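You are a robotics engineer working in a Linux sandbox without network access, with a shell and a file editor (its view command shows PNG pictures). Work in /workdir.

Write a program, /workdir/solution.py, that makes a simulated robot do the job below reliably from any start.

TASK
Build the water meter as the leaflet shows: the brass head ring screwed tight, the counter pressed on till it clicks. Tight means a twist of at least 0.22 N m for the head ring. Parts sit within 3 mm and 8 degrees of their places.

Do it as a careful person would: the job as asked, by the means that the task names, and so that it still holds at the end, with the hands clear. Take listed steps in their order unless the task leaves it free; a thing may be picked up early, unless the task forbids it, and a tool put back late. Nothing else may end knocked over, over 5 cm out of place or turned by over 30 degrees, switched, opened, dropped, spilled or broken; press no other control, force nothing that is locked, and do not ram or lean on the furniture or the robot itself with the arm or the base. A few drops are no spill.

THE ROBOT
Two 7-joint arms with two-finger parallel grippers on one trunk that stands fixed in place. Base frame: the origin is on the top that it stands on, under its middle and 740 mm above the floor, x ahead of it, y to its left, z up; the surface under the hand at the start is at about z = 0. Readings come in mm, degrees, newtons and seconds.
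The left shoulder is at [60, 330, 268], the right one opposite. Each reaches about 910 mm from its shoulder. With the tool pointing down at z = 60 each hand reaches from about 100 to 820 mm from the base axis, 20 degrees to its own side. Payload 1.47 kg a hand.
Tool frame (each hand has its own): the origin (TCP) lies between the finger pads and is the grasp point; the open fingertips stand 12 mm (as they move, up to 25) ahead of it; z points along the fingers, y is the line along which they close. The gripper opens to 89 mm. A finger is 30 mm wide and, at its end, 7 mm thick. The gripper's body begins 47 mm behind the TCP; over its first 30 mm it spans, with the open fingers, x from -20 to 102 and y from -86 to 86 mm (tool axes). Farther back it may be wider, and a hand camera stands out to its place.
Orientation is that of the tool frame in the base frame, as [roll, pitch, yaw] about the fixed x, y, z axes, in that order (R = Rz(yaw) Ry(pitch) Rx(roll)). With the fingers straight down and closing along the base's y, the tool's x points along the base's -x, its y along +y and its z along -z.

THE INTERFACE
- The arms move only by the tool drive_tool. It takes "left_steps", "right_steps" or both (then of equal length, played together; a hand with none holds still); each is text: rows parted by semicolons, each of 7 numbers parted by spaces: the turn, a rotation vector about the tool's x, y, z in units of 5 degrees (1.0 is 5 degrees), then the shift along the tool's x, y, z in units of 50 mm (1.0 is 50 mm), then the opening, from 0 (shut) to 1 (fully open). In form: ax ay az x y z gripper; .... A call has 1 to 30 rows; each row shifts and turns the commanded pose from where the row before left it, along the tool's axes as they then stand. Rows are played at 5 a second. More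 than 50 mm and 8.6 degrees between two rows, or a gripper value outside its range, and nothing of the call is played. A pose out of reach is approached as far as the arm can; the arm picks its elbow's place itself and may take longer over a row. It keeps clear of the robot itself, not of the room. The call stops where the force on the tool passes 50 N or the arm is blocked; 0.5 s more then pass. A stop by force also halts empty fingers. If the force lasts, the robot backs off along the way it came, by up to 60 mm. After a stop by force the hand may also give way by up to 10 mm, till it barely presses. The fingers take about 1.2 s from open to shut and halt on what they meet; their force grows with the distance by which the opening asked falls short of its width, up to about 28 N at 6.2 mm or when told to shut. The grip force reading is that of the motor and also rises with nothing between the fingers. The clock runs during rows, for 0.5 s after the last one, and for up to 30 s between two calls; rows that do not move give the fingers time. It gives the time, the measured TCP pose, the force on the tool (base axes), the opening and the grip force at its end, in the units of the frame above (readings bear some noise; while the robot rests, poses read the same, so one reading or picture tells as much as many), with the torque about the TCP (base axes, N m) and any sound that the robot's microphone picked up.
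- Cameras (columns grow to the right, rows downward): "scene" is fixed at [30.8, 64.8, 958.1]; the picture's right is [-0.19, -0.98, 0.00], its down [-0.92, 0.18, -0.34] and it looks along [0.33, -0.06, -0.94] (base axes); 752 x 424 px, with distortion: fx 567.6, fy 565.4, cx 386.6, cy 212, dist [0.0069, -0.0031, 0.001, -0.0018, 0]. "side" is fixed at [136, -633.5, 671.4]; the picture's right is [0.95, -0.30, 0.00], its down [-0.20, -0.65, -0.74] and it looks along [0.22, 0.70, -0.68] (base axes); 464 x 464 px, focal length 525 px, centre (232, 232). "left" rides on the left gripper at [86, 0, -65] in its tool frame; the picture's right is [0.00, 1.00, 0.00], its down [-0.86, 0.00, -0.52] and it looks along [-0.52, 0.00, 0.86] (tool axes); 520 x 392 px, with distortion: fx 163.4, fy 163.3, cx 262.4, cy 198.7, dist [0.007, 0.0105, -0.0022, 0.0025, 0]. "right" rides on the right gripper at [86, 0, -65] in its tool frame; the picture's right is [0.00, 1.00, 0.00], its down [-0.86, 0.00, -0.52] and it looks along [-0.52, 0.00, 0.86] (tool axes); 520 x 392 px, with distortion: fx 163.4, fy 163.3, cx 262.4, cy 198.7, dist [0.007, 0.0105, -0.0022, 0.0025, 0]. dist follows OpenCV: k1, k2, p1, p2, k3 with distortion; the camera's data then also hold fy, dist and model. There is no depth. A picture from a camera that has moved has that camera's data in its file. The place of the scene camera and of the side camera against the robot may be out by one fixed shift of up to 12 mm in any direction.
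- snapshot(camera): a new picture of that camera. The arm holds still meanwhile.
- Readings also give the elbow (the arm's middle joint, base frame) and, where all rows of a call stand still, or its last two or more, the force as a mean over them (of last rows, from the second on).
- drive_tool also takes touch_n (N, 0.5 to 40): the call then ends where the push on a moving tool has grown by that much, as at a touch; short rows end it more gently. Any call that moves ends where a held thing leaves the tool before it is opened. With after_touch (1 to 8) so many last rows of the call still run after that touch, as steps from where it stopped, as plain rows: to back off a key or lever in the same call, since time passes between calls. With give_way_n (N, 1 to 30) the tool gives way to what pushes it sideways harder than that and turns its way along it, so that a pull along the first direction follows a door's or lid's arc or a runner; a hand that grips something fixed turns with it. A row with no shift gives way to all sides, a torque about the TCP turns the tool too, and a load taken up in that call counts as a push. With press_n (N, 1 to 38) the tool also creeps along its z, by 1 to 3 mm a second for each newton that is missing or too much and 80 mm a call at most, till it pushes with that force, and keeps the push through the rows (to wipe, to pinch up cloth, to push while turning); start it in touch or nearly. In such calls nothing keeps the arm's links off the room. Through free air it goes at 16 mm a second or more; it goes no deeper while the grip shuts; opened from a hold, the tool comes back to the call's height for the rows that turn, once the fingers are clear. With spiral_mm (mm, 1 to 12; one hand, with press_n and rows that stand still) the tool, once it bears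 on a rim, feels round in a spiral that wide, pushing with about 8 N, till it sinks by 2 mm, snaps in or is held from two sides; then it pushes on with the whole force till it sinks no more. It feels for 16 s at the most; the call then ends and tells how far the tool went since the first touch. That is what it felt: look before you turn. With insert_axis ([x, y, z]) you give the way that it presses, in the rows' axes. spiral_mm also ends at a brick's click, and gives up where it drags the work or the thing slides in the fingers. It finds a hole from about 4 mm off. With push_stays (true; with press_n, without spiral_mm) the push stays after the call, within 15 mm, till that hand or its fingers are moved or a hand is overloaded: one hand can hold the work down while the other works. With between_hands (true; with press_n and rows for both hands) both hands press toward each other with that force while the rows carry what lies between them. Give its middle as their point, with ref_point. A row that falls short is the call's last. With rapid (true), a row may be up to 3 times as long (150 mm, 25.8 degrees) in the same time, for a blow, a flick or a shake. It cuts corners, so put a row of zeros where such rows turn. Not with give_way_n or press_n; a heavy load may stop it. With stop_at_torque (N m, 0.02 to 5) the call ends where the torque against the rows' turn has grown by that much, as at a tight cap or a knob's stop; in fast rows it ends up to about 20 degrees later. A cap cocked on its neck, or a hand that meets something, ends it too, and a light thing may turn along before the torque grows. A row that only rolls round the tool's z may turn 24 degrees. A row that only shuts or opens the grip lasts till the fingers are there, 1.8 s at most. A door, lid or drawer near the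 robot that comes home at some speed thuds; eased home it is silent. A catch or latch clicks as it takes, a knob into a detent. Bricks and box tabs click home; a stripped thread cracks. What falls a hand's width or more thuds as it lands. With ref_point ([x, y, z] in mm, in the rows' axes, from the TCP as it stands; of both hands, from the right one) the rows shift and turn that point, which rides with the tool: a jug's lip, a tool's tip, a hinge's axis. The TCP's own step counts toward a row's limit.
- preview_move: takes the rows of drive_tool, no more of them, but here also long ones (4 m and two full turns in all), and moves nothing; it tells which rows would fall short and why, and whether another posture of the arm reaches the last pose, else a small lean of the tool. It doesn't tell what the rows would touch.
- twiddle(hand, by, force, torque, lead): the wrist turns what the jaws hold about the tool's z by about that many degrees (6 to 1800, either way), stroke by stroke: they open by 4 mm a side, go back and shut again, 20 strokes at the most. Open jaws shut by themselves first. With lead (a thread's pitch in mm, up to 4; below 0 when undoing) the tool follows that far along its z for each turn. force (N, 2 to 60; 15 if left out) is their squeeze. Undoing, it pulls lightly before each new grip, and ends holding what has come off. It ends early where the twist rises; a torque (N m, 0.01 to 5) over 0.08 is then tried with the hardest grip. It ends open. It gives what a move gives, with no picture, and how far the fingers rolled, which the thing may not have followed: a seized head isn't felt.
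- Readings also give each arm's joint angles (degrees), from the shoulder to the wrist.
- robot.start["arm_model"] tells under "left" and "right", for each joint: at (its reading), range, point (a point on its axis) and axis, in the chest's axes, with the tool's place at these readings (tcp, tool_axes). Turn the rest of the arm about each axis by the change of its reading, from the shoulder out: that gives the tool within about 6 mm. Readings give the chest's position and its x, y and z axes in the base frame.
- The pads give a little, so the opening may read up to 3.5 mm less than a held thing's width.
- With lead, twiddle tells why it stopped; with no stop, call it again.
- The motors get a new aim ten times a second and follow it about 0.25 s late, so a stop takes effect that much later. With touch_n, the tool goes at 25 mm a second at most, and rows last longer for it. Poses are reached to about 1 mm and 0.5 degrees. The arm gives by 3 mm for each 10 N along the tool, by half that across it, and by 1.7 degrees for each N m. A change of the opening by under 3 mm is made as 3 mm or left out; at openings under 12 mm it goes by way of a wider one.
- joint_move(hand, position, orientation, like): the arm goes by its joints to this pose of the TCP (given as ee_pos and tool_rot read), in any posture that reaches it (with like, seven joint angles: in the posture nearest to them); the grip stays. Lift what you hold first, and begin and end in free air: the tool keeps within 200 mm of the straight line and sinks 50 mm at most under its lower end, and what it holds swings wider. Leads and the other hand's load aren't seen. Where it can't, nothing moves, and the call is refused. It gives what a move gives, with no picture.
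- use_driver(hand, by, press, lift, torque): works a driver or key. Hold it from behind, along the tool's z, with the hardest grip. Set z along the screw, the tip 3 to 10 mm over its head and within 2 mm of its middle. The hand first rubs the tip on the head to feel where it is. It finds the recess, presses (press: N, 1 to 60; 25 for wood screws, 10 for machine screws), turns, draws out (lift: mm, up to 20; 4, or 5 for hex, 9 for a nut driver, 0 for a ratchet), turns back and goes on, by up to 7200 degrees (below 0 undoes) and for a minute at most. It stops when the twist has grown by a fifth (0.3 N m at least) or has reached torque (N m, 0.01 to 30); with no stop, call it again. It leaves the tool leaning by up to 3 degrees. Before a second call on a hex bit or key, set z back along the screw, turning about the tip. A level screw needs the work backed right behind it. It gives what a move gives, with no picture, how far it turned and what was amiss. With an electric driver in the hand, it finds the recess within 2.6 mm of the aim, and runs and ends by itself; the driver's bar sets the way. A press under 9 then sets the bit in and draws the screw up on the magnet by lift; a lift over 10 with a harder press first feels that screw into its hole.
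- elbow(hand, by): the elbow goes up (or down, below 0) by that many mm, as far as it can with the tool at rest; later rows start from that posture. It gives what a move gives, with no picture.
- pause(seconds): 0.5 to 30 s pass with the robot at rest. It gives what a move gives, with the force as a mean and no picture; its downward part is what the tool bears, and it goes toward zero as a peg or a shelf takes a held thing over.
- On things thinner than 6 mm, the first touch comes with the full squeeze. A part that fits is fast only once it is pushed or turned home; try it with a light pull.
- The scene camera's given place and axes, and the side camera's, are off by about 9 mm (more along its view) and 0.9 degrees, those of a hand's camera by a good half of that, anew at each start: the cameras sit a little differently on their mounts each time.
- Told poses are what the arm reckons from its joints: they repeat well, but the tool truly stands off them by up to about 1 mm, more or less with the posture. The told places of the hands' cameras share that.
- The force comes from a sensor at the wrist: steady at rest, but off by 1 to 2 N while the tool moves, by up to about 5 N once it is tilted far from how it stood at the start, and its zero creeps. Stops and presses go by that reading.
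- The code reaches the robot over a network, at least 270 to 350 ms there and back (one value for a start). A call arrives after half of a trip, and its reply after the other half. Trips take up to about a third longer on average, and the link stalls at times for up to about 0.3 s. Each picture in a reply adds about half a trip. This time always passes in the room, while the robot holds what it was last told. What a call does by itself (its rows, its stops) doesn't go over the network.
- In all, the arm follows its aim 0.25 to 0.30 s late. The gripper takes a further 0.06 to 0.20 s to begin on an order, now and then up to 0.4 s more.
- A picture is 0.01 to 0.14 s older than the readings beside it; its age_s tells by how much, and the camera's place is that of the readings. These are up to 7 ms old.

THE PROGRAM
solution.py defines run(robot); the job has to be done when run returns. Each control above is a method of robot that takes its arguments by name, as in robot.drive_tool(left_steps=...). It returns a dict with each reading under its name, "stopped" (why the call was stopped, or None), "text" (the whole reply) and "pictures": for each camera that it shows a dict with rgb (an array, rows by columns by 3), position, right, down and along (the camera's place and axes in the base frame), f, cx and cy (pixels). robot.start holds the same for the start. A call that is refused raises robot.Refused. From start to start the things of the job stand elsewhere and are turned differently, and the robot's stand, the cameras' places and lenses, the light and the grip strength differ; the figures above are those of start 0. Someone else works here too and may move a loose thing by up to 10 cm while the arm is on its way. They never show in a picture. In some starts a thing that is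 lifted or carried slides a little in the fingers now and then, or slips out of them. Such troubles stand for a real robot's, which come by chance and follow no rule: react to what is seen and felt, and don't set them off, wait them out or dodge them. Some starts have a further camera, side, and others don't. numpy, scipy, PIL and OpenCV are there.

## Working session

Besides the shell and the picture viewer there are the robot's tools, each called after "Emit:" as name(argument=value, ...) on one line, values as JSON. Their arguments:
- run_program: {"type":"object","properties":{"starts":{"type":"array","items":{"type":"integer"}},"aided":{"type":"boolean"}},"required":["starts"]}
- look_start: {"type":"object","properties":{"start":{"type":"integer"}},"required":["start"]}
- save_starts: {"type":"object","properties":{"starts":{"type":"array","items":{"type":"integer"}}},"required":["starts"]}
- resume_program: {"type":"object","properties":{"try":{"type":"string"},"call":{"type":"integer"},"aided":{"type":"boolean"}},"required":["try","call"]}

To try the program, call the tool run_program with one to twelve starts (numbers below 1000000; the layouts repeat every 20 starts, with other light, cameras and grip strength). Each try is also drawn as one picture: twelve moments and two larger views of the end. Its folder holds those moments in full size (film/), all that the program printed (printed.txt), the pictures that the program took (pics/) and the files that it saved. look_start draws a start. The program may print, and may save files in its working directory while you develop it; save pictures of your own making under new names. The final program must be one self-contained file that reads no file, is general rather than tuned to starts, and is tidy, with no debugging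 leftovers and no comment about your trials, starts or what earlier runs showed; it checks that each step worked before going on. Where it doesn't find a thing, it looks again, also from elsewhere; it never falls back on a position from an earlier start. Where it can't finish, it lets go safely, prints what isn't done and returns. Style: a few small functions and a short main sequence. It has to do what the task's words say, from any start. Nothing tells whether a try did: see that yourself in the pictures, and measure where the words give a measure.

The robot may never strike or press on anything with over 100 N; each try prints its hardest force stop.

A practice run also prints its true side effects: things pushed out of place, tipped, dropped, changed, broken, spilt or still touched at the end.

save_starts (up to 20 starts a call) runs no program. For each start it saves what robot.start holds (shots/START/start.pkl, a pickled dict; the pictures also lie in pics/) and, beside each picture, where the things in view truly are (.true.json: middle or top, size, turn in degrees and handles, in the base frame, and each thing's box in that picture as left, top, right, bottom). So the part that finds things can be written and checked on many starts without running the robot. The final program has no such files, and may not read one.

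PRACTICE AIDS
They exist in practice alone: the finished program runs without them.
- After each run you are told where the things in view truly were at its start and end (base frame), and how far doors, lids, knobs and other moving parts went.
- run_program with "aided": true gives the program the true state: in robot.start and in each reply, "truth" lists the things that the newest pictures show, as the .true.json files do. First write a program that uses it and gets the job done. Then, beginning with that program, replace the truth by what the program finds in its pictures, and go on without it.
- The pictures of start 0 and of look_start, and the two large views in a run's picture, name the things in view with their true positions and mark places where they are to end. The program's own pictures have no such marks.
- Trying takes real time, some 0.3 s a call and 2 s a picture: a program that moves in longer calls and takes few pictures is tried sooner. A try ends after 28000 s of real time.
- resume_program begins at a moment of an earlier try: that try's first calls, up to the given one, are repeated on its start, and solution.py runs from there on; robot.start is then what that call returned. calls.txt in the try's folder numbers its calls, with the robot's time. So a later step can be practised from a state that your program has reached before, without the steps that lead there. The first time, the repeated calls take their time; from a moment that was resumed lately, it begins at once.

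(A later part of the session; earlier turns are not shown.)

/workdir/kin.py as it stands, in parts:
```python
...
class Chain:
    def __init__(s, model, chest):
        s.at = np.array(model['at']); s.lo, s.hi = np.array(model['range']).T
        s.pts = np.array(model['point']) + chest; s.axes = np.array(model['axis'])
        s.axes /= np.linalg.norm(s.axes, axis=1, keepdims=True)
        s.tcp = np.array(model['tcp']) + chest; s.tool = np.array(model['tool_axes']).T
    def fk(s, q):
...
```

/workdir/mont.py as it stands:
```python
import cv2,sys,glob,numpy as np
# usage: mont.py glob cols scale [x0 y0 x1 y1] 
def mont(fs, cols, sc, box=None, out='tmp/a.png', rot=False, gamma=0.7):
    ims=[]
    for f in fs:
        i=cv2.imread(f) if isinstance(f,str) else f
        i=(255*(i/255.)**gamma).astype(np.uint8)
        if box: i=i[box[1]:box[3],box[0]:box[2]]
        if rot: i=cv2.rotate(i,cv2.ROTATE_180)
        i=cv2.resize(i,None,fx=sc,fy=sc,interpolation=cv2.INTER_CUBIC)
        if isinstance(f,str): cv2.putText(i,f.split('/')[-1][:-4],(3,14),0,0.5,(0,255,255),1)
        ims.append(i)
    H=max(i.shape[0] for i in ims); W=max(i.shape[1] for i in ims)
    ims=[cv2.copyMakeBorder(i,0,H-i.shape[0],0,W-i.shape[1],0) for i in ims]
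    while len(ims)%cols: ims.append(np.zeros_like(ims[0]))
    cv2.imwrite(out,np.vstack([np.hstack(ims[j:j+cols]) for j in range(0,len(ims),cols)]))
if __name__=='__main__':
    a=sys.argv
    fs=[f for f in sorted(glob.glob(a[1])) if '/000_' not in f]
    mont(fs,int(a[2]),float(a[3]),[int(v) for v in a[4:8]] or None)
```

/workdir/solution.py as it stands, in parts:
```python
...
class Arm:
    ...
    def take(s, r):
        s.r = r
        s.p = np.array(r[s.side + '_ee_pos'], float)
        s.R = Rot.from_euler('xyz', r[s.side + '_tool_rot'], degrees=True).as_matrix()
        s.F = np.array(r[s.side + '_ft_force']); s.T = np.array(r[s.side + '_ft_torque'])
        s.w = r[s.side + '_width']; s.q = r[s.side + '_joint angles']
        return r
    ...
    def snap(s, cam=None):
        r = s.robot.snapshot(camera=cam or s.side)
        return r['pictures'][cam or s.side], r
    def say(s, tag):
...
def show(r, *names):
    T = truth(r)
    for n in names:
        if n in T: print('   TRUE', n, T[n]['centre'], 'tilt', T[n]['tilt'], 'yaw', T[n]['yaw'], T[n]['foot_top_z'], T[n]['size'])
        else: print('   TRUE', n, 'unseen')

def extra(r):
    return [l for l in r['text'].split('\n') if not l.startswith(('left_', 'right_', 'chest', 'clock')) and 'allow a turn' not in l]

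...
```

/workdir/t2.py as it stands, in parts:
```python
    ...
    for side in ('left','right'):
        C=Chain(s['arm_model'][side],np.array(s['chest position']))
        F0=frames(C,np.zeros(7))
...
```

View /workdir/tmp/a.png

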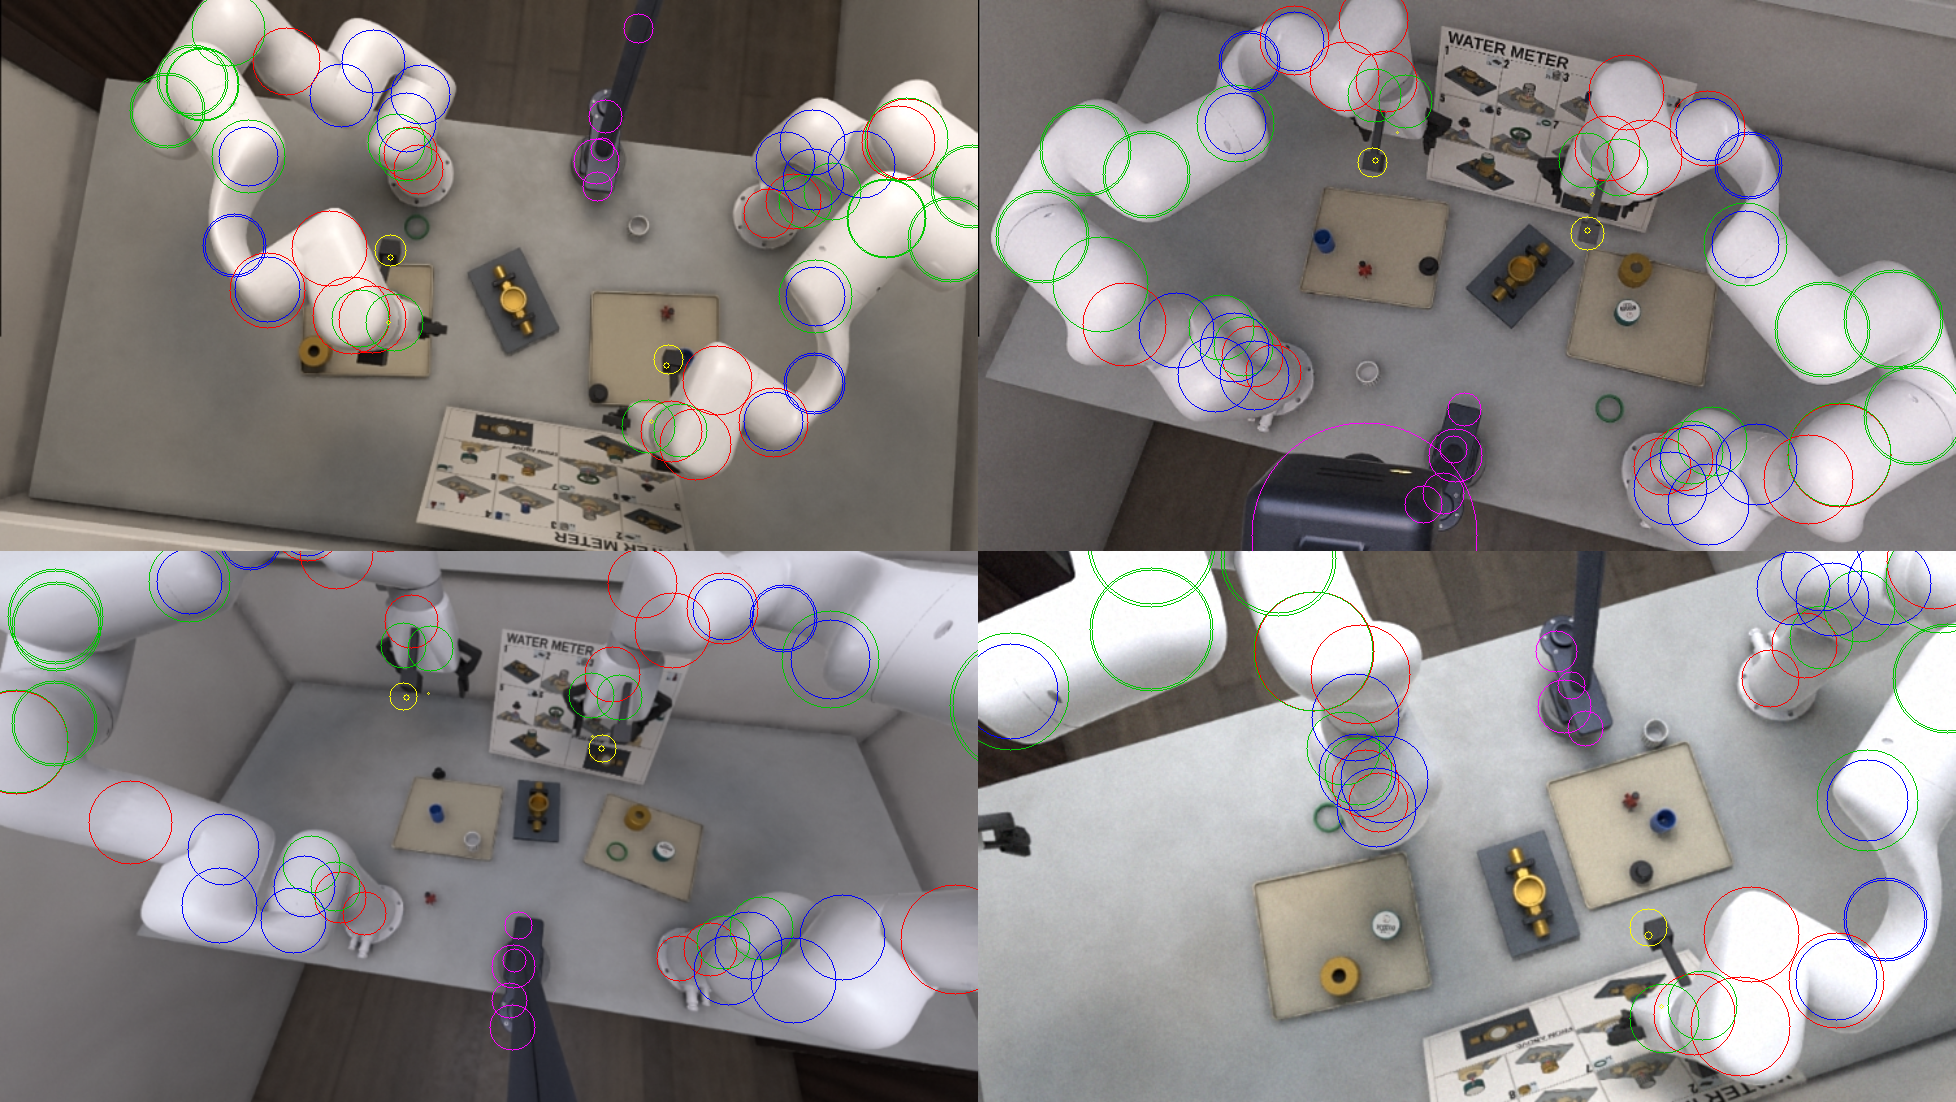

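```bash
cd /workdir; cat > plan.py <<'EOF'
import numpy as np
from scipy.spatial.transform import Rotation as Rot

LINKS = [
    (0, (0, 0, -240), (0, 0, -120), 48), (1, (0, -10, -90), (0, -15, 0), 46),
    (2, (0, 20, 0), (0, 88, 0), 46), (2, (0, 88, 0), (0, 88, 130), 44), (2, (0, 88, 130), (0, 0, 135), 46),
    (2, (0, 0, 135), (0, 0, 200), 48), (3, (0, 0, 200), (52, 35, 293), 48), (3, (52, 35, 293), (52, -70, 293), 48),
    (4, (52, -70, 293), (-25, -65, 360), 46), (4, (-25, -65, 360), (-25, 0, 380), 44),
    (4, (-25, 0, 380), (-25, 0, 490), 42), (5, (-25, 0, 490), (-25, -65, 570), 34),
    (5, (-25, -65, 570), (-25, -60, 635), 36), (6, (-25, -60, 635), (-25, 20, 635), 42),
    (6, (-25, 20, 635), (-101, 0, 625), 42), (6, (-101, 0, 625), (-101, 0, 750), 42)]
POST = [((0, 0, 10), (0, 0, 60), 47), ((62, 0, 95), (-70, 0, 95), 30), ((0, 0, 110), (-190, 0, 700), 26),
        ((-140, -40, 770), (-140, 40, 770), 90), ((-10, 330, 25), (-20, 330, 25), 28), ((-10, -330, 25), (-20, -330, 25), 28)]

def beads(a, b, r):
    n = int(np.ceil(np.linalg.norm(np.subtract(a, b)) / r)) + 1
    return np.c_[np.linspace(a, b, n), np.full(n, r)]

def hand_balls(w):
    half = [(0, w / 2 + 5, 10, 12), (0, w / 2 + 12, -18, 17), (0, w / 2 + 24, -50, 19), (0, 24, -92, 38)]
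    return np.array(half + [(x, -y, z, r) for x, y, z, r in half] + [(92, 0, -72, 22), (60, 0, -100, 14)], float)

def pose(yaw=0.0, lean=0.0):
    return Rot.from_euler('yz', np.stack(np.broadcast_arrays(180.0 - lean, yaw), -1), degrees=True).as_matrix()

class Chain:
    def __init__(s, model, chest):
        s.at = np.array(model['at']); s.lo, s.hi = np.array(model['range']).T
        s.pts = np.array(model['point']) + chest; s.axes = np.array(model['axis'])
        s.axes /= np.linalg.norm(s.axes, axis=1, keepdims=True)
        s.tcp = np.array(model['tcp']) + chest; s.tool = Rot.from_matrix(np.array(model['tool_axes']).T).as_matrix()
        s.K = np.cross(np.eye(3), s.axes[:, None])
        R, t = s.frames(np.zeros((1, 7)))
        s.balls, s.link = [], []
        for k, a, b, r in LINKS:
            B = beads(a, b, r)
            X = B[:, :3] * [1, -np.sign(s.pts[0, 1]), 1] + s.pts[0]
            s.balls += list(np.c_[(X - t[0, k]) @ R[0, k], B[:, 3]]); s.link += [k] * len(B)
        s.balls = np.array(s.balls); s.link = np.array(s.link + [7] * len(hand_balls(0)))
    def frames(s, q):
        R, t = np.tile(np.eye(3), (len(q), 8, 1, 1)), np.zeros((len(q), 8, 3))
        a = np.radians(q - s.at)[..., None, None]
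        turn = np.eye(3) + np.sin(a) * s.K + (1 - np.cos(a)) * (s.K @ s.K)
        for i in range(7):
            R[:, i + 1] = R[:, i] @ turn[:, i]
            t[:, i + 1] = t[:, i] + (R[:, i] - R[:, i + 1]) @ s.pts[i]
        return R, t
    def fk(s, q):
        R, t = s.frames(np.atleast_2d(q))
        return R[:, 7] @ s.tcp + t[:, 7], R[:, 7] @ s.tool
    def ik(s, p, Rg, q, rounds=30, margin=6.0):
        q = np.array(q, float)
        for k in range(rounds + 1):
            R, t = s.frames(q)
            tcp = R[:, 7] @ s.tcp + t[:, 7]
            e = np.c_[(p - tcp) / 300, Rot.from_matrix(Rg @ (R[:, 7] @ s.tool).transpose(0, 2, 1)).as_rotvec()]
            if k == rounds:
                return q, np.abs(e).max(1) < 1e-3
            A = np.einsum('nkij,kj->nki', R[:, :7], s.axes)
            P = np.einsum('nkij,kj->nki', R[:, :7], s.pts) + t[:, :7]
            J = np.concatenate([np.cross(A, tcp[:, None] - P) / 300, A], 2)
            for _ in range(2):
                d = (J @ np.linalg.solve(J.transpose(0, 2, 1) @ J + 1e-3 * np.eye(6), e[..., None]))[..., 0]
                J[((q <= s.lo + margin) & (d < 0)) | ((q >= s.hi - margin) & (d > 0))] = 0
            d *= np.minimum(1, 0.5 / (np.abs(d).max(1, keepdims=True) + 1e-9))
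            q = np.clip(q + np.degrees(d), s.lo + margin, s.hi - margin)
    def shape(s, q, w):
        R, t = s.frames(np.atleast_2d(q))
        H = hand_balls(w)
        B = np.r_[s.balls, np.c_[H[:, :3] @ s.tool.T + s.tcp, H[:, 3]]]
        return np.einsum('nkij,kj->nki', R[:, s.link], B[:, :3]) + t[:, s.link], B[:, 3]
    def clearance(s, q, w, others):
        X, r = s.shape(q, w)
        def gap(i, Y, ry):
            A = X[:, i]
            d2 = (A * A).sum(-1)[..., None] + (Y * Y).sum(-1)[..., None, :] - 2 * A @ np.swapaxes(Y, -1, -2)
            return (np.sqrt(np.maximum(d2, 0)) - r[i, None] - ry).min((1, 2))
        k = s.link
        return np.stack([gap(k >= 5, X[:, k <= 2], r[k <= 2]), gap(k == 7, X[:, (k == 3) | (k == 4)], r[(k == 3) | (k == 4)]),
                         gap((k == 3) | (k == 4), X[:, k == 0], r[k == 0]), gap(k >= 2, others[:, :3], others[:, 3]), (X[..., 2] - r)[:, (k > 1) & (r > 13)].min(1)], 1)
EOF
cat > t3.py <<'EOF'
from plan import *
import pickle,time
np.set_printoptions(precision=0,suppress=True,linewidth=200)
s=pickle.load(open(f'shots/0/start.pkl','rb'))
C={k:Chain(s['arm_model'][k],np.array(s['chest position'])) for k in ('left','right')}
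post=np.vstack([beads(*b) for b in POST])
print(len(C['left'].link),len(post))
for side,q,w in (('left',[88.4, -76.0, -59.5, 181.0, -59.4, 75.3, -91.1],88),('right',[37.7, -76.5, -23.2, 161.8, -22.6, 93.3, -149.4],88),('right',[55.0, -98.5, -68.2, 176.9, -68.7, 100.1, -127.7],66),('left',[121.6, -115.6, -62.9, 155.2, -77.0, 117.2, -175.3],34)):
    print(side,C[side].fk(q)[0],C[side].clearance(np.array([q]),w,post))
rng=np.random.default_rng(0)
for name,xy,z,w in (('seal',(56,-421),2,60),('seal',(161,-328),7,60),('seal',(36,-222),2,60),('seal',(93,-230),2,60),('str',(62,460),25,55),('str',(129,239),25,55),('str',(164,310),30,55),('str',(49,81),25,55),('imp',(-20,202),39,30),('imp',(182,406),44,30),('seal',(150,-196),2,60)):
  for side in C:
    o=C['left' if side=='right' else 'right']
    X,r=o.shape(np.zeros(7),88); others=np.r_[post,np.c_[X[0],r][o.link<=1]]
    out=[]
    for lean in (0,15,30,45,-15,-30):
        t=time.time()
        yaw=np.repeat(np.arange(-180,180,15),40); R=pose(yaw,lean)
        p=np.array([*xy,z+15*abs(np.sin(np.radians(lean)))])-R[:,:,2]*23
        q,ok=C[side].ik(p,R,rng.uniform(C[side].lo,C[side].hi,(len(yaw),7)))
        if not ok.any(): continue
        c=C[side].clearance(q[ok],w,others); i=c[:,:4].min(1).argmax()
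        out.append(f'   lean {lean} n {ok.sum()} yaw {yaw[ok][i]} c {c[i]} q {q[ok][i]}')
        if c[i,:4].min()>35: break
    print(name,xy,side,round(time.time()-t,2)); print('\n'.join(out))
EOF
python3 t3.py
```

```text
67 40
left [[169. 192.  70.]] [[ 20. 192. 155. 116.  71.]]
right [[ 228. -329.  227.]] [[  7. 160. 160. 175. 222.]]
right [[ 239. -321.   82.]] [[ 16. 159. 122. 154.  82.]]
left [[290. 156. 136.]] [[124.  93.  87. 165.  58.]]
seal (56, -421) left 0.15
   lean 15 n 108 yaw -45 c [237. 219. 170. -35.  28.] q [ -71.  -70.  146.   51.   24.   55. -139.]
   lean 30 n 113 yaw -30 c [236. 218. 175. -39.  24.] q [ 110.   66.  -23.   57.  -10.   49. -102.]
   lean 45 n 139 yaw -30 c [236. 195. 167. -38.  -7.] q [-100.  -72. -135.   60.  -95.   74.  -70.]
   lean -15 n 132 yaw 135 c [236. 173.  99. -32.  28.] q [ -68. -110.   43.   49.  130.   95.   33.]
   lean -30 n 140 yaw 150 c [236. 217. 177. -39.  28.] q [-75. -65. 167.  56. -21.  50.  82.]
seal (56, -421) right 0.15
   lean 0 n 152 yaw 75 c [ -0. 211. 193.  41.  26.] q [ -70.  -16.  -14.  175.  169.  -21. -149.]
   lean 15 n 112 yaw 90 c [ 35.  99. 139.  60.  28.] q [ -15.   84.  -92.  174. -107.  -82.   84.]
seal (161, -328) left 0.16
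   lean 0 n 346 yaw 165 c [232. 213. 193.  12.  31.] q [-106.  -53. -169.   72.  -11.   56.   72.]
   lean 15 n 281 yaw -180 c [234. 205. 189.  47.  33.] q [-97. -56. 169.  65.  26.  65.  64.]
seal (161, -328) right 0.15
   lean 0 n 181 yaw 165 c [ 10. 210. 199. 121.  31.] q [  25.  -16.  -16.  173.  168.  -23. -145.]
   lean 15 n 138 yaw -180 c [ 44.  84. 137. 111.  33.] q [  77.   90.  -92.  172. -107.  -89.   85.]
seal (36, -222) left 0.17
   lean 0 n 513 yaw -90 c [182. 176. 138.  21.  26.] q [  33.   90.   90.  103.  -90.   90. -135.]
   lean 15 n 473 yaw -60 c [190. 147. 101.  49.  28.] q [-151. -109.  -80.  117. -119.  104. -101.]
seal (36, -222) right 0.15
   lean 0 n 185 yaw -90 c [ 18. 212. 202.  65.  26.] q [ 128.  -12.  -19.  171.  169.  -21. -150.]
   lean 15 n 127 yaw -105 c [ 43.  84. 141.  62.  28.] q [ 168.   86.  -89.  171. -104.  -89.  103.]
seal (93, -230) left 0.16
   lean 0 n 510 yaw -120 c [206. 224. 207.  16.  26.] q [117.  39. -34. 105.  30.  45. 127.]
   lean 15 n 431 yaw -105 c [191. 231. 199.  50.  28.] q [-150.  -47. -124.  117.  -62.   33. -160.]
seal (93, -230) right 0.15
   lean 0 n 168 yaw -105 c [ 13. 212. 200.  84.  26.] q [  97.  -13.  -18.  172.  169.  -21. -165.]
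   lean 15 n 130 yaw -105 c [ 50. 200. 223.  84.  28.] q [ 128.   10.  -60.  159. -168.  -32.  161.]
str (62, 460) left 0.15
   lean 0 n 172 yaw -105 c [ 36. 205. 219. 105.  49.] q [  65.   15. -160.  167. -169.  -27.  149.]
str (62, 460) right 0.15
   lean 15 n 19 yaw 75 c [228. 203. 154. -60.  51.] q [  94.   80.  -17.   23.   14.   63. -166.]
   lean 30 n 101 yaw 135 c [236. 209. 128.  -8.  47.] q [ 58.  95.  95.  47. -80.  64. 145.]
   lean 45 n 139 yaw 150 c [234. 200. 158.  -1.  16.] q [ 86.  78. -24.  35.  73.  68.  83.]
   lean -15 n 27 yaw -105 c [228. 216. 155. -60.  51.] q [ -91.  -80. -168.   23.  -17.   64.   20.]
   lean -30 n 85 yaw -45 c [236. 217. 138.  -8.  51.] q [ 58.  89.  81.  47. -66.  59. -36.]
str (129, 239) left 0.15
   lean 0 n 190 yaw 120 c [ 21. 204. 211. 113.  49.] q [-152.   19. -163.  170. -168.  -28.  154.]
   lean 15 n 136 yaw 135 c [ 55. 192. 223. 127.  51.] q [ 148.  -10.  -94.  158.  169.  -37. -159.]
str (129, 239) right 0.16
   lean 0 n 480 yaw 120 c [210. 217. 205.  28.  49.] q [ 49.  41.  40. 101. -33.  50. 164.]
   lean 15 n 407 yaw 120 c [194. 232. 207.  58.  51.] q [-146.  -39. -132.  115.  -36.   30.  162.]
str (164, 310) left 0.14
   lean 0 n 179 yaw 165 c [ 13. 202. 209. 134.  54.] q [  34.  -22.  -15.  172.  169.  -30. -165.]
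   lean 15 n 115 yaw -180 c [ 44. 177. 212. 139.  56.] q [ 100.  -33.  -78.  163.  144.  -46. -122.]
str (164, 310) right 0.16
   lean 0 n 334 yaw 165 c [231. 146. 114.  20.  54.] q [  42.  103.  112.   74. -109.  107.  126.]
   lean 15 n 357 yaw 165 c [230. 193. 152.  50.  56.] q [-148.  -81.  -98.   76.  -67.   77.  120.]
str (49, 81) left 0.16
   lean 0 n 521 yaw -105 c [ 91. 105. 160.  20.  49.] q [ 164.   77.  -95.  154. -100.  -80.  -95.]
   lean 15 n 408 yaw -105 c [ 71. 212. 223.  36.  51.] q [-141.   11. -148.  162. -134.  -20.  -76.]
str (49, 81) right 0.17
   lean 0 n 549 yaw -105 c [166. 134.  99.  20.  49.] q [-167. -110.  -79.  134.  -97.  112.   68.]
   lean 15 n 532 yaw -105 c [179. 229. 220.  36.  51.] q [116.  19. -27. 125.  15.  54.   3.]
imp (-20, 202) left 0.16
   lean 0 n 221 yaw 75 c [ 56. 201. 222.  68.  63.] q [ 152.  -14.  -24.  163.  169.  -31. -147.]
imp (-20, 202) right 0.16
   lean 0 n 524 yaw 60 c [198. 223. 214.  66.  63.] q [-113.  -30. -146.  111.  -23.   45. -126.]
imp (182, 406) left 0.15
   lean 0 n 213 yaw -120 c [ 48. 199. 221. 155.  68.] q [ 121.   17. -159.  164. -169.  -32. -168.]
imp (182, 406) right 0.14
   lean 15 n 111 yaw 135 c [236. 210. 179.  46.  70.] q [ 72.  64.  10.  48.   4.  61. 119.]
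seal (150, -196) left 0.18
   lean 0 n 515 yaw -135 c [196. 225. 212.  72.  26.] q [-76. -32. 155. 113.  21.  39. 111.]
seal (150, -196) right 0.15
   lean 0 n 200 yaw -120 c [ 61. 212. 224. 125.  26.] q [ 118.   -5.  -57.  161.  169.  -22. -169.]
```

```bash
cd /workdir; cat > motion.py <<'EOF'
from scipy.sparse.csgraph import dijkstra
from scipy.spatial.distance import cdist
OPEN = 88.7
rng = np.random.default_rng(1)
JOINT_WEIGHT = np.array([1.0, 1.0, 0.8, 0.8, 0.5, 0.5, 0.3])

class Stuck(Exception):
    pass

def tip(w):
    return np.sqrt(55 ** 2 - (w / 2 - 8.9) ** 2) - 30.0

class Arm:
    def __init__(s, cell, side):
        s.cell, s.robot, s.side = cell, cell.robot, side
        s.chain = Chain(s.robot.start['arm_model'][side], np.array(s.robot.start['chest position']))
        s.read(s.robot.start)
        s.aim, s.grip = (s.p, s.R), min(OPEN, s.w)
    def read(s, r):
        s.reply = r
        s.p = np.array(r[s.side + '_ee_pos'], float)
        s.R = Rot.from_euler('xyz', r[s.side + '_tool_rot'], degrees=True).as_matrix()
        s.F, s.T = np.array(r[s.side + '_ft_force']), np.array(r[s.side + '_ft_torque'])
        s.w, s.q = r[s.side + '_width'], np.array(r[s.side + '_joint angles'])
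        return r
    def rows(s, p, R, step, turn=8.0):
        p0, C = s.aim
        rv = Rot.from_matrix(C.T @ R).as_rotvec(degrees=True)
        n = int(max(1, np.ceil(np.linalg.norm(p - p0) / step), np.ceil(np.linalg.norm(rv) / turn)))
        return [[*(rv / n / 5), *((C @ Rot.from_rotvec(rv * i / n, degrees=True).as_matrix()).T @ (p - p0) / n / 50), s.grip / OPEN] for i in range(n)]
    def play(s, rows, **k):
        for i in range(0, len(rows), 30):
            txt = '; '.join(' '.join(f'{v:.5f}' for v in r) for r in rows[i:i + 30])
            s.read(s.robot.drive_tool(**{s.side + '_steps': txt}, **k))
            if s.reply['stopped']: break
        return s.reply['stopped']
    def go(s, p, R=None, step=30.0, **k):
        p, R = np.array(p, float), s.aim[1] if R is None else R
        stopped = s.play(s.rows(p, R, step), **k)
        there = not stopped and np.linalg.norm(s.p - p) < 3
        s.aim = (p, R) if there else (s.p, s.R)
        return there
    def hold(s, n=1, grip=None, **k):
        s.grip = s.grip if grip is None else min(grip, OPEN)
        return s.play([[0] * 6 + [s.grip / OPEN]] * n, **k)
    def snap(s, cam=None):
        r = s.robot.snapshot(camera=cam or s.side)
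        return r['pictures'][cam or s.side], r
    def say(s, tag):
        print(tag, 'p', s.p.round(1), 'F', s.F, 'T', s.T, 'w', s.w, 'q', s.q.round().astype(int), 'stop', (s.reply['stopped'] or '')[:60], 't', s.reply['clock'])
    def room(s, q, w=None):
        other = s.cell.other(s)
        X, r = other.chain.shape(other.q, other.w)
        c = s.chain.clearance(q, s.w if w is None else w, np.r_[s.cell.post, np.c_[X[0], r]])
        X, r = s.chain.shape(q, s.w if w is None else w)
        front = (s.cell.front - X[..., 0] + 0.58 * np.minimum(X[..., 2], 330)) * 0.86 - r
        sides = 680 - np.abs(X[..., 1] - s.cell.middle) - r
        return np.min([c.min(1), front.min(1) + 20, sides.min(1) + 20], 0)
    def postures(s, p, R, w=None, seeds=60):
        p, R = np.atleast_2d(p), R.reshape(-1, 3, 3)
        k = np.repeat(np.arange(len(p)), seeds)
        q0 = rng.uniform(s.chain.lo, s.chain.hi, (len(k), 7))
        q0[::4] = s.q + rng.normal(0, 20, q0[::4].shape)
        q, ok = s.chain.ik(p[k], R[k], q0, margin=10)
        q, k = q[ok], k[ok]
        room = s.room(q, w) if len(q) else np.zeros(0)
        return q[room > 18], k[room > 18], room[room > 18]
    def route(s, goal, floor, ceiling, tilt):
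        def clear(q):
            p, R = s.chain.fk(q)
            return (s.room(q) > least) & (p[:, 2] > floor) & (p[:, 2] < ceiling) & (-R[:, 2, 2] > np.cos(np.radians(tilt)))
        least = min(20, s.room(np.array([s.q, goal])).min() - 3)
        nodes = np.array([s.q, goal])
        for extra in (0, 600, 3000):
            if extra:
                base = s.chain.pts[0]
                a, d = rng.uniform(-np.pi, np.pi, extra), rng.uniform(120, 560, extra)
                p = np.c_[base[0] + d * np.cos(a), base[1] + d * np.sin(a), rng.uniform(floor + 20, min(ceiling - 20, floor + 250), extra)]
                mix = rng.uniform(0, 1, (extra, 1))
                seed = s.q * mix + goal * (1 - mix) + rng.normal(0, 1, (extra, 7)) * rng.uniform(5, 70, (extra, 1))
                own, R = s.chain.fk(seed)
                p[::2, :2] = own[::2, :2]
                q, ok = s.chain.ik(p, pose(np.degrees(np.arctan2(R[:, 1, 1], R[:, 0, 1])) - 90, rng.uniform(-10, 25, extra)), seed)
                nodes = np.r_[nodes, q[ok][clear(q[ok])]]
            D = cdist(nodes * JOINT_WEIGHT, nodes * JOINT_WEIGHT)
            cost = np.where(D < np.sort(D, 1)[:, min(25, len(D) - 1), None] + 1e-6, 15 + D + D * D / 200, 0)
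            good = set()
            for _ in range(300):
                dist, before = dijkstra(cost, directed=False, indices=0, return_predecessors=True)
                if np.isinf(dist[1]): break
                path = [1]
                while path[0]: path.insert(0, before[path[0]])
                for e in zip(path, path[1:]):
                    if e in good or clear(np.linspace(nodes[e[0]], nodes[e[1]], int(D[e] / 3) + 3)[1:-1]).all(): good.add(e)
                    else: cost[e] = cost[e[::-1]] = 0
                if all(e in good for e in zip(path, path[1:])): return nodes[path]
    def travel(s, goal, floor=100, ceiling=700, tilt=100):
        path = s.route(goal, floor, ceiling, tilt)
        if path is None: print('no route'); return False
        for a, b in zip(path, path[1:]):
            for q in np.linspace(a, b, int(np.abs((b - a) * JOINT_WEIGHT).max() / 45) + 2)[1:]:
                (p,), (R,) = s.chain.fk(q)
                try:
                    s.read(s.robot.joint_move(hand=s.side, position=p.tolist(), orientation=Rot.from_matrix(R).as_euler('xyz', degrees=True).tolist(), like=q.tolist()))
                except s.robot.Refused as e:
                    print('refused', e, q.round(), s.room(q[None])); return False
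                s.aim = (p, R)
                print('   jm', p.round(), 'err', (s.p - p).round(1), 'dq', (s.q - q).round(1), s.reply['clock'], s.reply['stopped'])
        return True
    def visit(s, p, R, w=None, **k):
        q, _, room = s.postures(np.array(p, float), R, w, 200)
        cost = np.linalg.norm((q - s.q) * JOINT_WEIGHT, axis=1) - 2 * np.minimum(room, 60)
        return any(s.travel(g, **k) for g in q[np.argsort(cost)[:3]])

class Cell:
    def __init__(s, robot):
        s.robot = robot
        s.post = np.vstack([beads(*b) for b in POST])
        s.front, s.middle = 480, 0
        s.arms = [Arm(s, 'left'), Arm(s, 'right')]
    def other(s, arm):
        return s.arms[arm is s.arms[0]]

def truth(r):
    return {t['name']: t for t in r['truth']}
def show(r, *names):
    T = truth(r)
    for n in names:
        if n in T: print('   TRUE', n, T[n]['centre'], 'tilt', T[n]['tilt'], 'yaw', T[n]['yaw'], T[n]['foot_top_z'], T[n]['size'])
        else: print('   TRUE', n, 'unseen')
def extra(r):
    return [l for l in r['text'].split('\n') if not l.startswith(('left_', 'right_', 'chest', 'clock')) and 'allow a turn' not in l]
EOF
cat plan.py motion.py > solution.py; cat >> solution.py <<'EOF'

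def run(robot):
    cell = Cell(robot); L, A = cell.arms
    T = truth(robot.start)
    B = np.array(T['water meter body']['centre'][:2]); cell.middle = -60; cell.front = 420
    print(L.visit([300, 330, 250], pose(0)))
    print(A.visit([300, -400, 250], pose(0)))
    for k in range(14):
        A.play([[0,0,0,0.006,0,0,1]]); print('0.3', A.p, A.q)
    A.aim = (A.p, A.R)
    c = T['sealing ring']['centre']
    A.hold(1, 60)
    for lean in (15, 20, 25):
        yaw = np.arange(-180, 180, 15); R = pose(yaw, lean)
        p = np.array([c[0], c[1], 1.5 + 15 * np.sin(np.radians(lean))]) - R[:, :, 2] * 23
        q, k, room = A.postures(p, R, 60)
        qh, ok = A.chain.ik(p[k] - R[k][:, :, 2] * 90, R[k], q)
        room = np.minimum(room, A.room(qh, 60)) * ok
        print(lean, len(q), room.max())
        i = np.argmin(np.linalg.norm((qh - A.q) * JOINT_WEIGHT, axis=1) - 30 * room)
        if room[i] > 25: break
    print(yaw[k[i]], q[i].round(), room[i])
    print(A.travel(qh[i], floor=80))
    p, R = p[k[i]], R[k[i]]
    A.snap(); A.snap('scene')
    print(A.go(p, R, step=15)); A.say('at'); print(extra(A.reply))
    for w in (50, 46, 43, 39):
        A.hold(2, w); A.say(f'w{w}'); print(A.reply['right_gripper_force']); pic, r = A.snap(); show(r, 'sealing ring')
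    print(A.go(p - R[:, 2] * 90, R)); A.snap()
    print(A.visit([*B, 130], pose(0, lean), floor=90, ceiling=220, tilt=45)); pic, r = A.snap(); show(r, 'sealing ring')
EOF
```

```text
(no output)
```

Emit:
run_program(starts=[9], aided=true)

```text
start 9: the program ran to its end; ended at 55 s after 40 calls; force stops 0; side effects: none; picture: runs/008_start9/film.png
truly, at the start (base frame, mm): water meter body middle [262.0, -160.0, 22.0], turned -179.0 degrees; strainer basket middle [81.0, 108.0, 17.0], turned 79.0 degrees; measuring chamber middle [220.0, 69.0, 26.0], turned 15.0 degrees; impeller middle [173.0, 37.0, 29.0], turned 81.0 degrees; chamber cover middle [284.0, 15.0, 18.0], turned -132.0 degrees; sealing ring middle [56.0, -421.0, 4.0], turned 45.0 degrees; head ring middle [297.0, -463.0, 22.0], turned 103.0 degrees; counter middle [246.0, -379.0, 17.0], turned -112.0 degrees; water meter leaflet middle [515.0, -164.0, 133.0], turned -89.0 degrees; meter insert tray middle [210.0, 39.0, 6.0], turned -90.0 degrees
truly, at the end (base frame, mm): water meter body middle [262.0, -160.0, 22.0], turned -179.0 degrees; strainer basket middle [81.0, 108.0, 17.0], turned 79.0 degrees; measuring chamber middle [220.0, 69.0, 26.0], turned 15.0 degrees; impeller middle [173.0, 37.0, 29.0], turned 81.0 degrees; chamber cover middle [284.0, 15.0, 18.0], turned -132.0 degrees; sealing ring middle [54.0, -426.0, 4.0], turned 43.0 degrees; head ring middle [297.0, -463.0, 22.0], turned 103.0 degrees; counter middle [246.0, -379.0, 17.0], turned -112.0 degrees; meter insert tray middle [210.0, 39.0, 6.0], turned -90.0 degrees; water meter leaflet middle [515.0, -164.0, 133.0], turned -89.0 degrees; meter head tray middle [237.0, -449.0,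 6.0], turned -95.0 degrees
50.4  20.7  80.5 141.2]
0.3 [ 297.2 -400.   250.1] [-51.3 -53.4  25.5 150.5  20.7  80.7 141.2]
0.3 [ 297.2 -400.   250.1] [-51.3 -53.4  25.5 150.5  20.7  80.7 141.2]
0.3 [ 297.2 -400.   250.1] [-51.3 -53.4  25.5 150.5  20.7  80.7 141.2]
0.3 [ 297.2 -400.   250.1] [-51.3 -53.4  25.5 150.5  20.7  80.7 141.2]
0.3 [ 296.2 -399.8  249.9] [-51.3 -53.6  25.4 150.6  20.7  80.8 141.2]
0.3 [ 296.3 -399.8  249.9] [-51.3 -53.6  25.4 150.6  20.7  80.8 141.2]
0.3 [ 296.3 -399.8  249.9] [-51.3 -53.6  25.4 150.6  20.7  80.8 141.2]
15 15 27.985244554389794
75 [   3.  -28.  -87.  166.  142.  -37. -120.] 27.98524455438968
   jm [ 411. -356.  269.] err [-0.2  0.3 -0. ] dq [ 1.8  0.4 -1.4  0.2 -0.7 -0.5  0.6] 24.5 None
   jm [ 568. -462.  311.] err [ 0.3 -0.1  0.1] dq [ 2.9  0.5 -2.5 -0.  -0.4 -0.7  0. ] 26.9 None
   jm [ 360. -457.  127.] err [-0.3  0.4 -0.9] dq [ 5.3  0.1 -4.8  0.3 -1.1  0.1  1.5] 29.2 None
   jm [ 255. -538.  185.] err [-0.6 -0.1  0.2] dq [ 1.9 -0.2 -1.9  0.2 -0.4 -0.   0.3] 31.0 None
   jm [ 157. -538.  207.] err [-0.5 -0.1 -0. ] dq [ 2.  -0.7 -1.4  0.2 -1.1 -0.1  1.1] 32.8 None
   jm [  48. -449.  115.] err [-0.2  0.5 -0. ] dq [ 2.3 -2.8 -1.2  0.4 -2.1 -1.2  3.2] 35.9 None
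True
True
at p [  54.3 -426.4   28. ] F [-0.2 -0.3  0.5] T [ 0.01 -0.05 -0.01] w 60.0 q [   4  -25  -89  165  146  -36 -125] stop  t 39.0
[]
w50 p [  53.9 -426.8   28.4] F [-0.1 -0.2  0.3] T [ 0.01 -0.03  0.  ] w 50.2 q [   4  -25  -88  165  146  -36 -125] stop  t 40.5
0.2
   TRUE sealing ring [56.0, -421.0, 4.0] tilt 0 yaw 45.0 [0.0, 8.0] [47.0, 47.0, 8.0]
w46 p [  53.9 -426.8   28.4] F [-0.3 -0.1  0.2] T [ 0.01 -0.06 -0.01] w 46.0 q [   4  -25  -88  165  146  -36 -125] stop  t 42.2
0.0
   TRUE sealing ring [55.0, -421.0, 4.0] tilt 0 yaw 44.0 [0.0, 8.0] [47.0, 47.0, 8.0]
w43 p [  53.9 -426.8   28.4] F [-0.2 -0.1  0.3] T [ 0.   -0.04  0.  ] w 43.3 q [   4  -25  -88  165  146  -36 -125] stop  t 43.9
0.9
   TRUE sealing ring [55.0, -421.0, 4.0] tilt 0 yaw 44.0 [0.0, 8.0] [47.0, 47.0, 8.0]
w39 p [  54.  -426.8   28.4] F [ 0.  -0.2  0.7] T [ 0.01 -0.02  0.  ] w 39.5 q [   4  -25  -88  165  146  -36 -125] stop  t 45.8
1.1
   TRUE sealing ring [55.0, -421.0, 4.0] tilt 0 yaw 43.0 [0.0, 8.0] [47.0, 47.0, 8.0]
True
   jm [ 238. -435.  148.] err [-0.2  0.1  0.3] dq [ 0.8 -0.2 -0.7  0.1 -0.3 -0.1  0.3] 51.2 None
   jm [ 262. -160.  130.] err [-0.5  0.6  0.4] dq [-1.5  0.1  1.5 -0.2  0.4 -0.1 -0.1] 54.1 None
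True
   TRUE sealing ring [54.0, -426.0, 4.0] tilt 0 yaw 43.0 [0.0, 8.0] [47.0, 47.0, 8.0]
```

```bash
cd /workdir; cut -c1-220 $(ls -d runs/*_start9 | tail -1)/printed.txt | head -40
```

```text
   jm [428. 185. 296.] err [-0.2  0.5 -0.1] dq [-0.1 -0.1  0.1  0.1  0.  -0.1 -0.2] 1.8 None
   jm [300. 330. 250.] err [-0.6  0.5 -0.5] dq [ 1.  -0.6 -0.9  0.2 -0.7  0.2  0.7] 3.6 None
True
   jm [ 300. -400.  250.] err [ 0.1  0.3 -0.2] dq [ 0.3  0.  -0.1  0.1 -0.1 -0.1  0.3] 5.7 None
True
0.3 [ 299.5 -399.6  250.1] [-51.4 -53.   25.8 150.2  20.8  80.4 141.4]
0.3 [ 299.5 -399.6  250.1] [-51.4 -53.   25.8 150.2  20.8  80.5 141.4]
0.3 [ 299.5 -399.6  250.1] [-51.4 -53.   25.8 150.2  20.8  80.5 141.4]
0.3 [ 299.5 -399.6  250.1] [-51.4 -53.   25.8 150.2  20.8  80.5 141.4]
0.3 [ 298.1 -400.5  250. ] [-51.4 -53.2  25.6 150.4  20.7  80.5 141.2]
0.3 [ 298.2 -400.5  250.1] [-51.4 -53.1  25.6 150.4  20.7  80.5 141.2]
0.3 [ 298.2 -400.5  250.1] [-51.4 -53.1  25.6 150.4  20.7  80.5 141.2]
0.3 [ 297.2 -400.   250.1] [-51.3 -53.4  25.5 150.5  20.7  80.7 141.2]
0.3 [ 297.2 -400.   250.1] [-51.3 -53.4  25.5 150.5  20.7  80.7 141.2]
0.3 [ 297.2 -400.   250.1] [-51.3 -53.4  25.5 150.5  20.7  80.7 141.2]
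0.3 [ 297.2 -400.   250.1] [-51.3 -53.4  25.5 150.5  20.7  80.7 141.2]
0.3 [ 296.2 -399.8  249.9] [-51.3 -53.6  25.4 150.6  20.7  80.8 141.2]
0.3 [ 296.3 -399.8  249.9] [-51.3 -53.6  25.4 150.6  20.7  80.8 141.2]
0.3 [ 296.3 -399.8  249.9] [-51.3 -53.6  25.4 150.6  20.7  80.8 141.2]
15 15 27.985244554389794
75 [   3.  -28.  -87.  166.  142.  -37. -120.] 27.98524455438968
   jm [ 411. -356.  269.] err [-0.2  0.3 -0. ] dq [ 1.8  0.4 -1.4  0.2 -0.7 -0.5  0.6] 24.5 None
   jm [ 568. -462.  311.] err [ 0.3 -0.1  0.1] dq [ 2.9  0.5 -2.5 -0.  -0.4 -0.7  0. ] 26.9 None
   jm [ 360. -457.  127.] err [-0.3  0.4 -0.9] dq [ 5.3  0.1 -4.8  0.3 -1.1  0.1  1.5] 29.2 None
   jm [ 255. -538.  185.] err [-0.6 -0.1  0.2] dq [ 1.9 -0.2 -1.9  0.2 -0.4 -0.   0.3] 31.0 None
   jm [ 157. -538.  207.] err [-0.5 -0.1 -0. ] dq [ 2.  -0.7 -1.4  0.2 -1.1 -0.1  1.1] 32.8 None
   jm [  48. -449.  115.] err [-0.2  0.5 -0. ] dq [ 2.3 -2.8 -1.2  0.4 -2.1 -1.2  3.2] 35.9 None
True
True
at p [  54.3 -426.4   28. ] F [-0.2 -0.3  0.5] T [ 0.01 -0.05 -0.01] w 60.0 q [   4  -25  -89  165  146  -36 -125] stop  t 39.0
[]
w50 p [  53.9 -426.8   28.4] F [-0.1 -0.2  0.3] T [ 0.01 -0.03  0.  ] w 50.2 q [   4  -25  -88  165  146  -36 -125] stop  t 40.5
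0.2
   TRUE sealing ring [56.0, -421.0, 4.0] tilt 0 yaw 45.0 [0.0, 8.0] [47.0, 47.0, 8.0]
w46 p [  53.9 -426.8   28.4] F [-0.3 -0.1  0.2] T [ 0.01 -0.06 -0.01] w 46.0 q [   4  -25  -88  165  146  -36 -125] stop  t 42.2
0.0
   TRUE sealing ring [55.0, -421.0, 4.0] tilt 0 yaw 44.0 [0.0, 8.0] [47.0, 47.0, 8.0]
w43 p [  53.9 -426.8   28.4] F [-0.2 -0.1  0.3] T [ 0.   -0.04  0.  ] w 43.3 q [   4  -25  -88  165  146  -36 -125] stop  t 43.9
0.9
   TRUE sealing ring [55.0, -421.0, 4.0] tilt 0 yaw 44.0 [0.0, 8.0] [47.0, 47.0, 8.0]
```

```bash
cd /workdir; python3 -c "
from mont import *
fs=sorted(glob.glob('runs/008_start9/pics/*right.png'))[1:]
mont(fs[:6],3,3,[170,130,355,290])
mont([fs[0],sorted(glob.glob('runs/008_start9/pics/*scene.png'))[1]],2,1.3,out='tmp/b.png')
"
```

```text
(no output)
```

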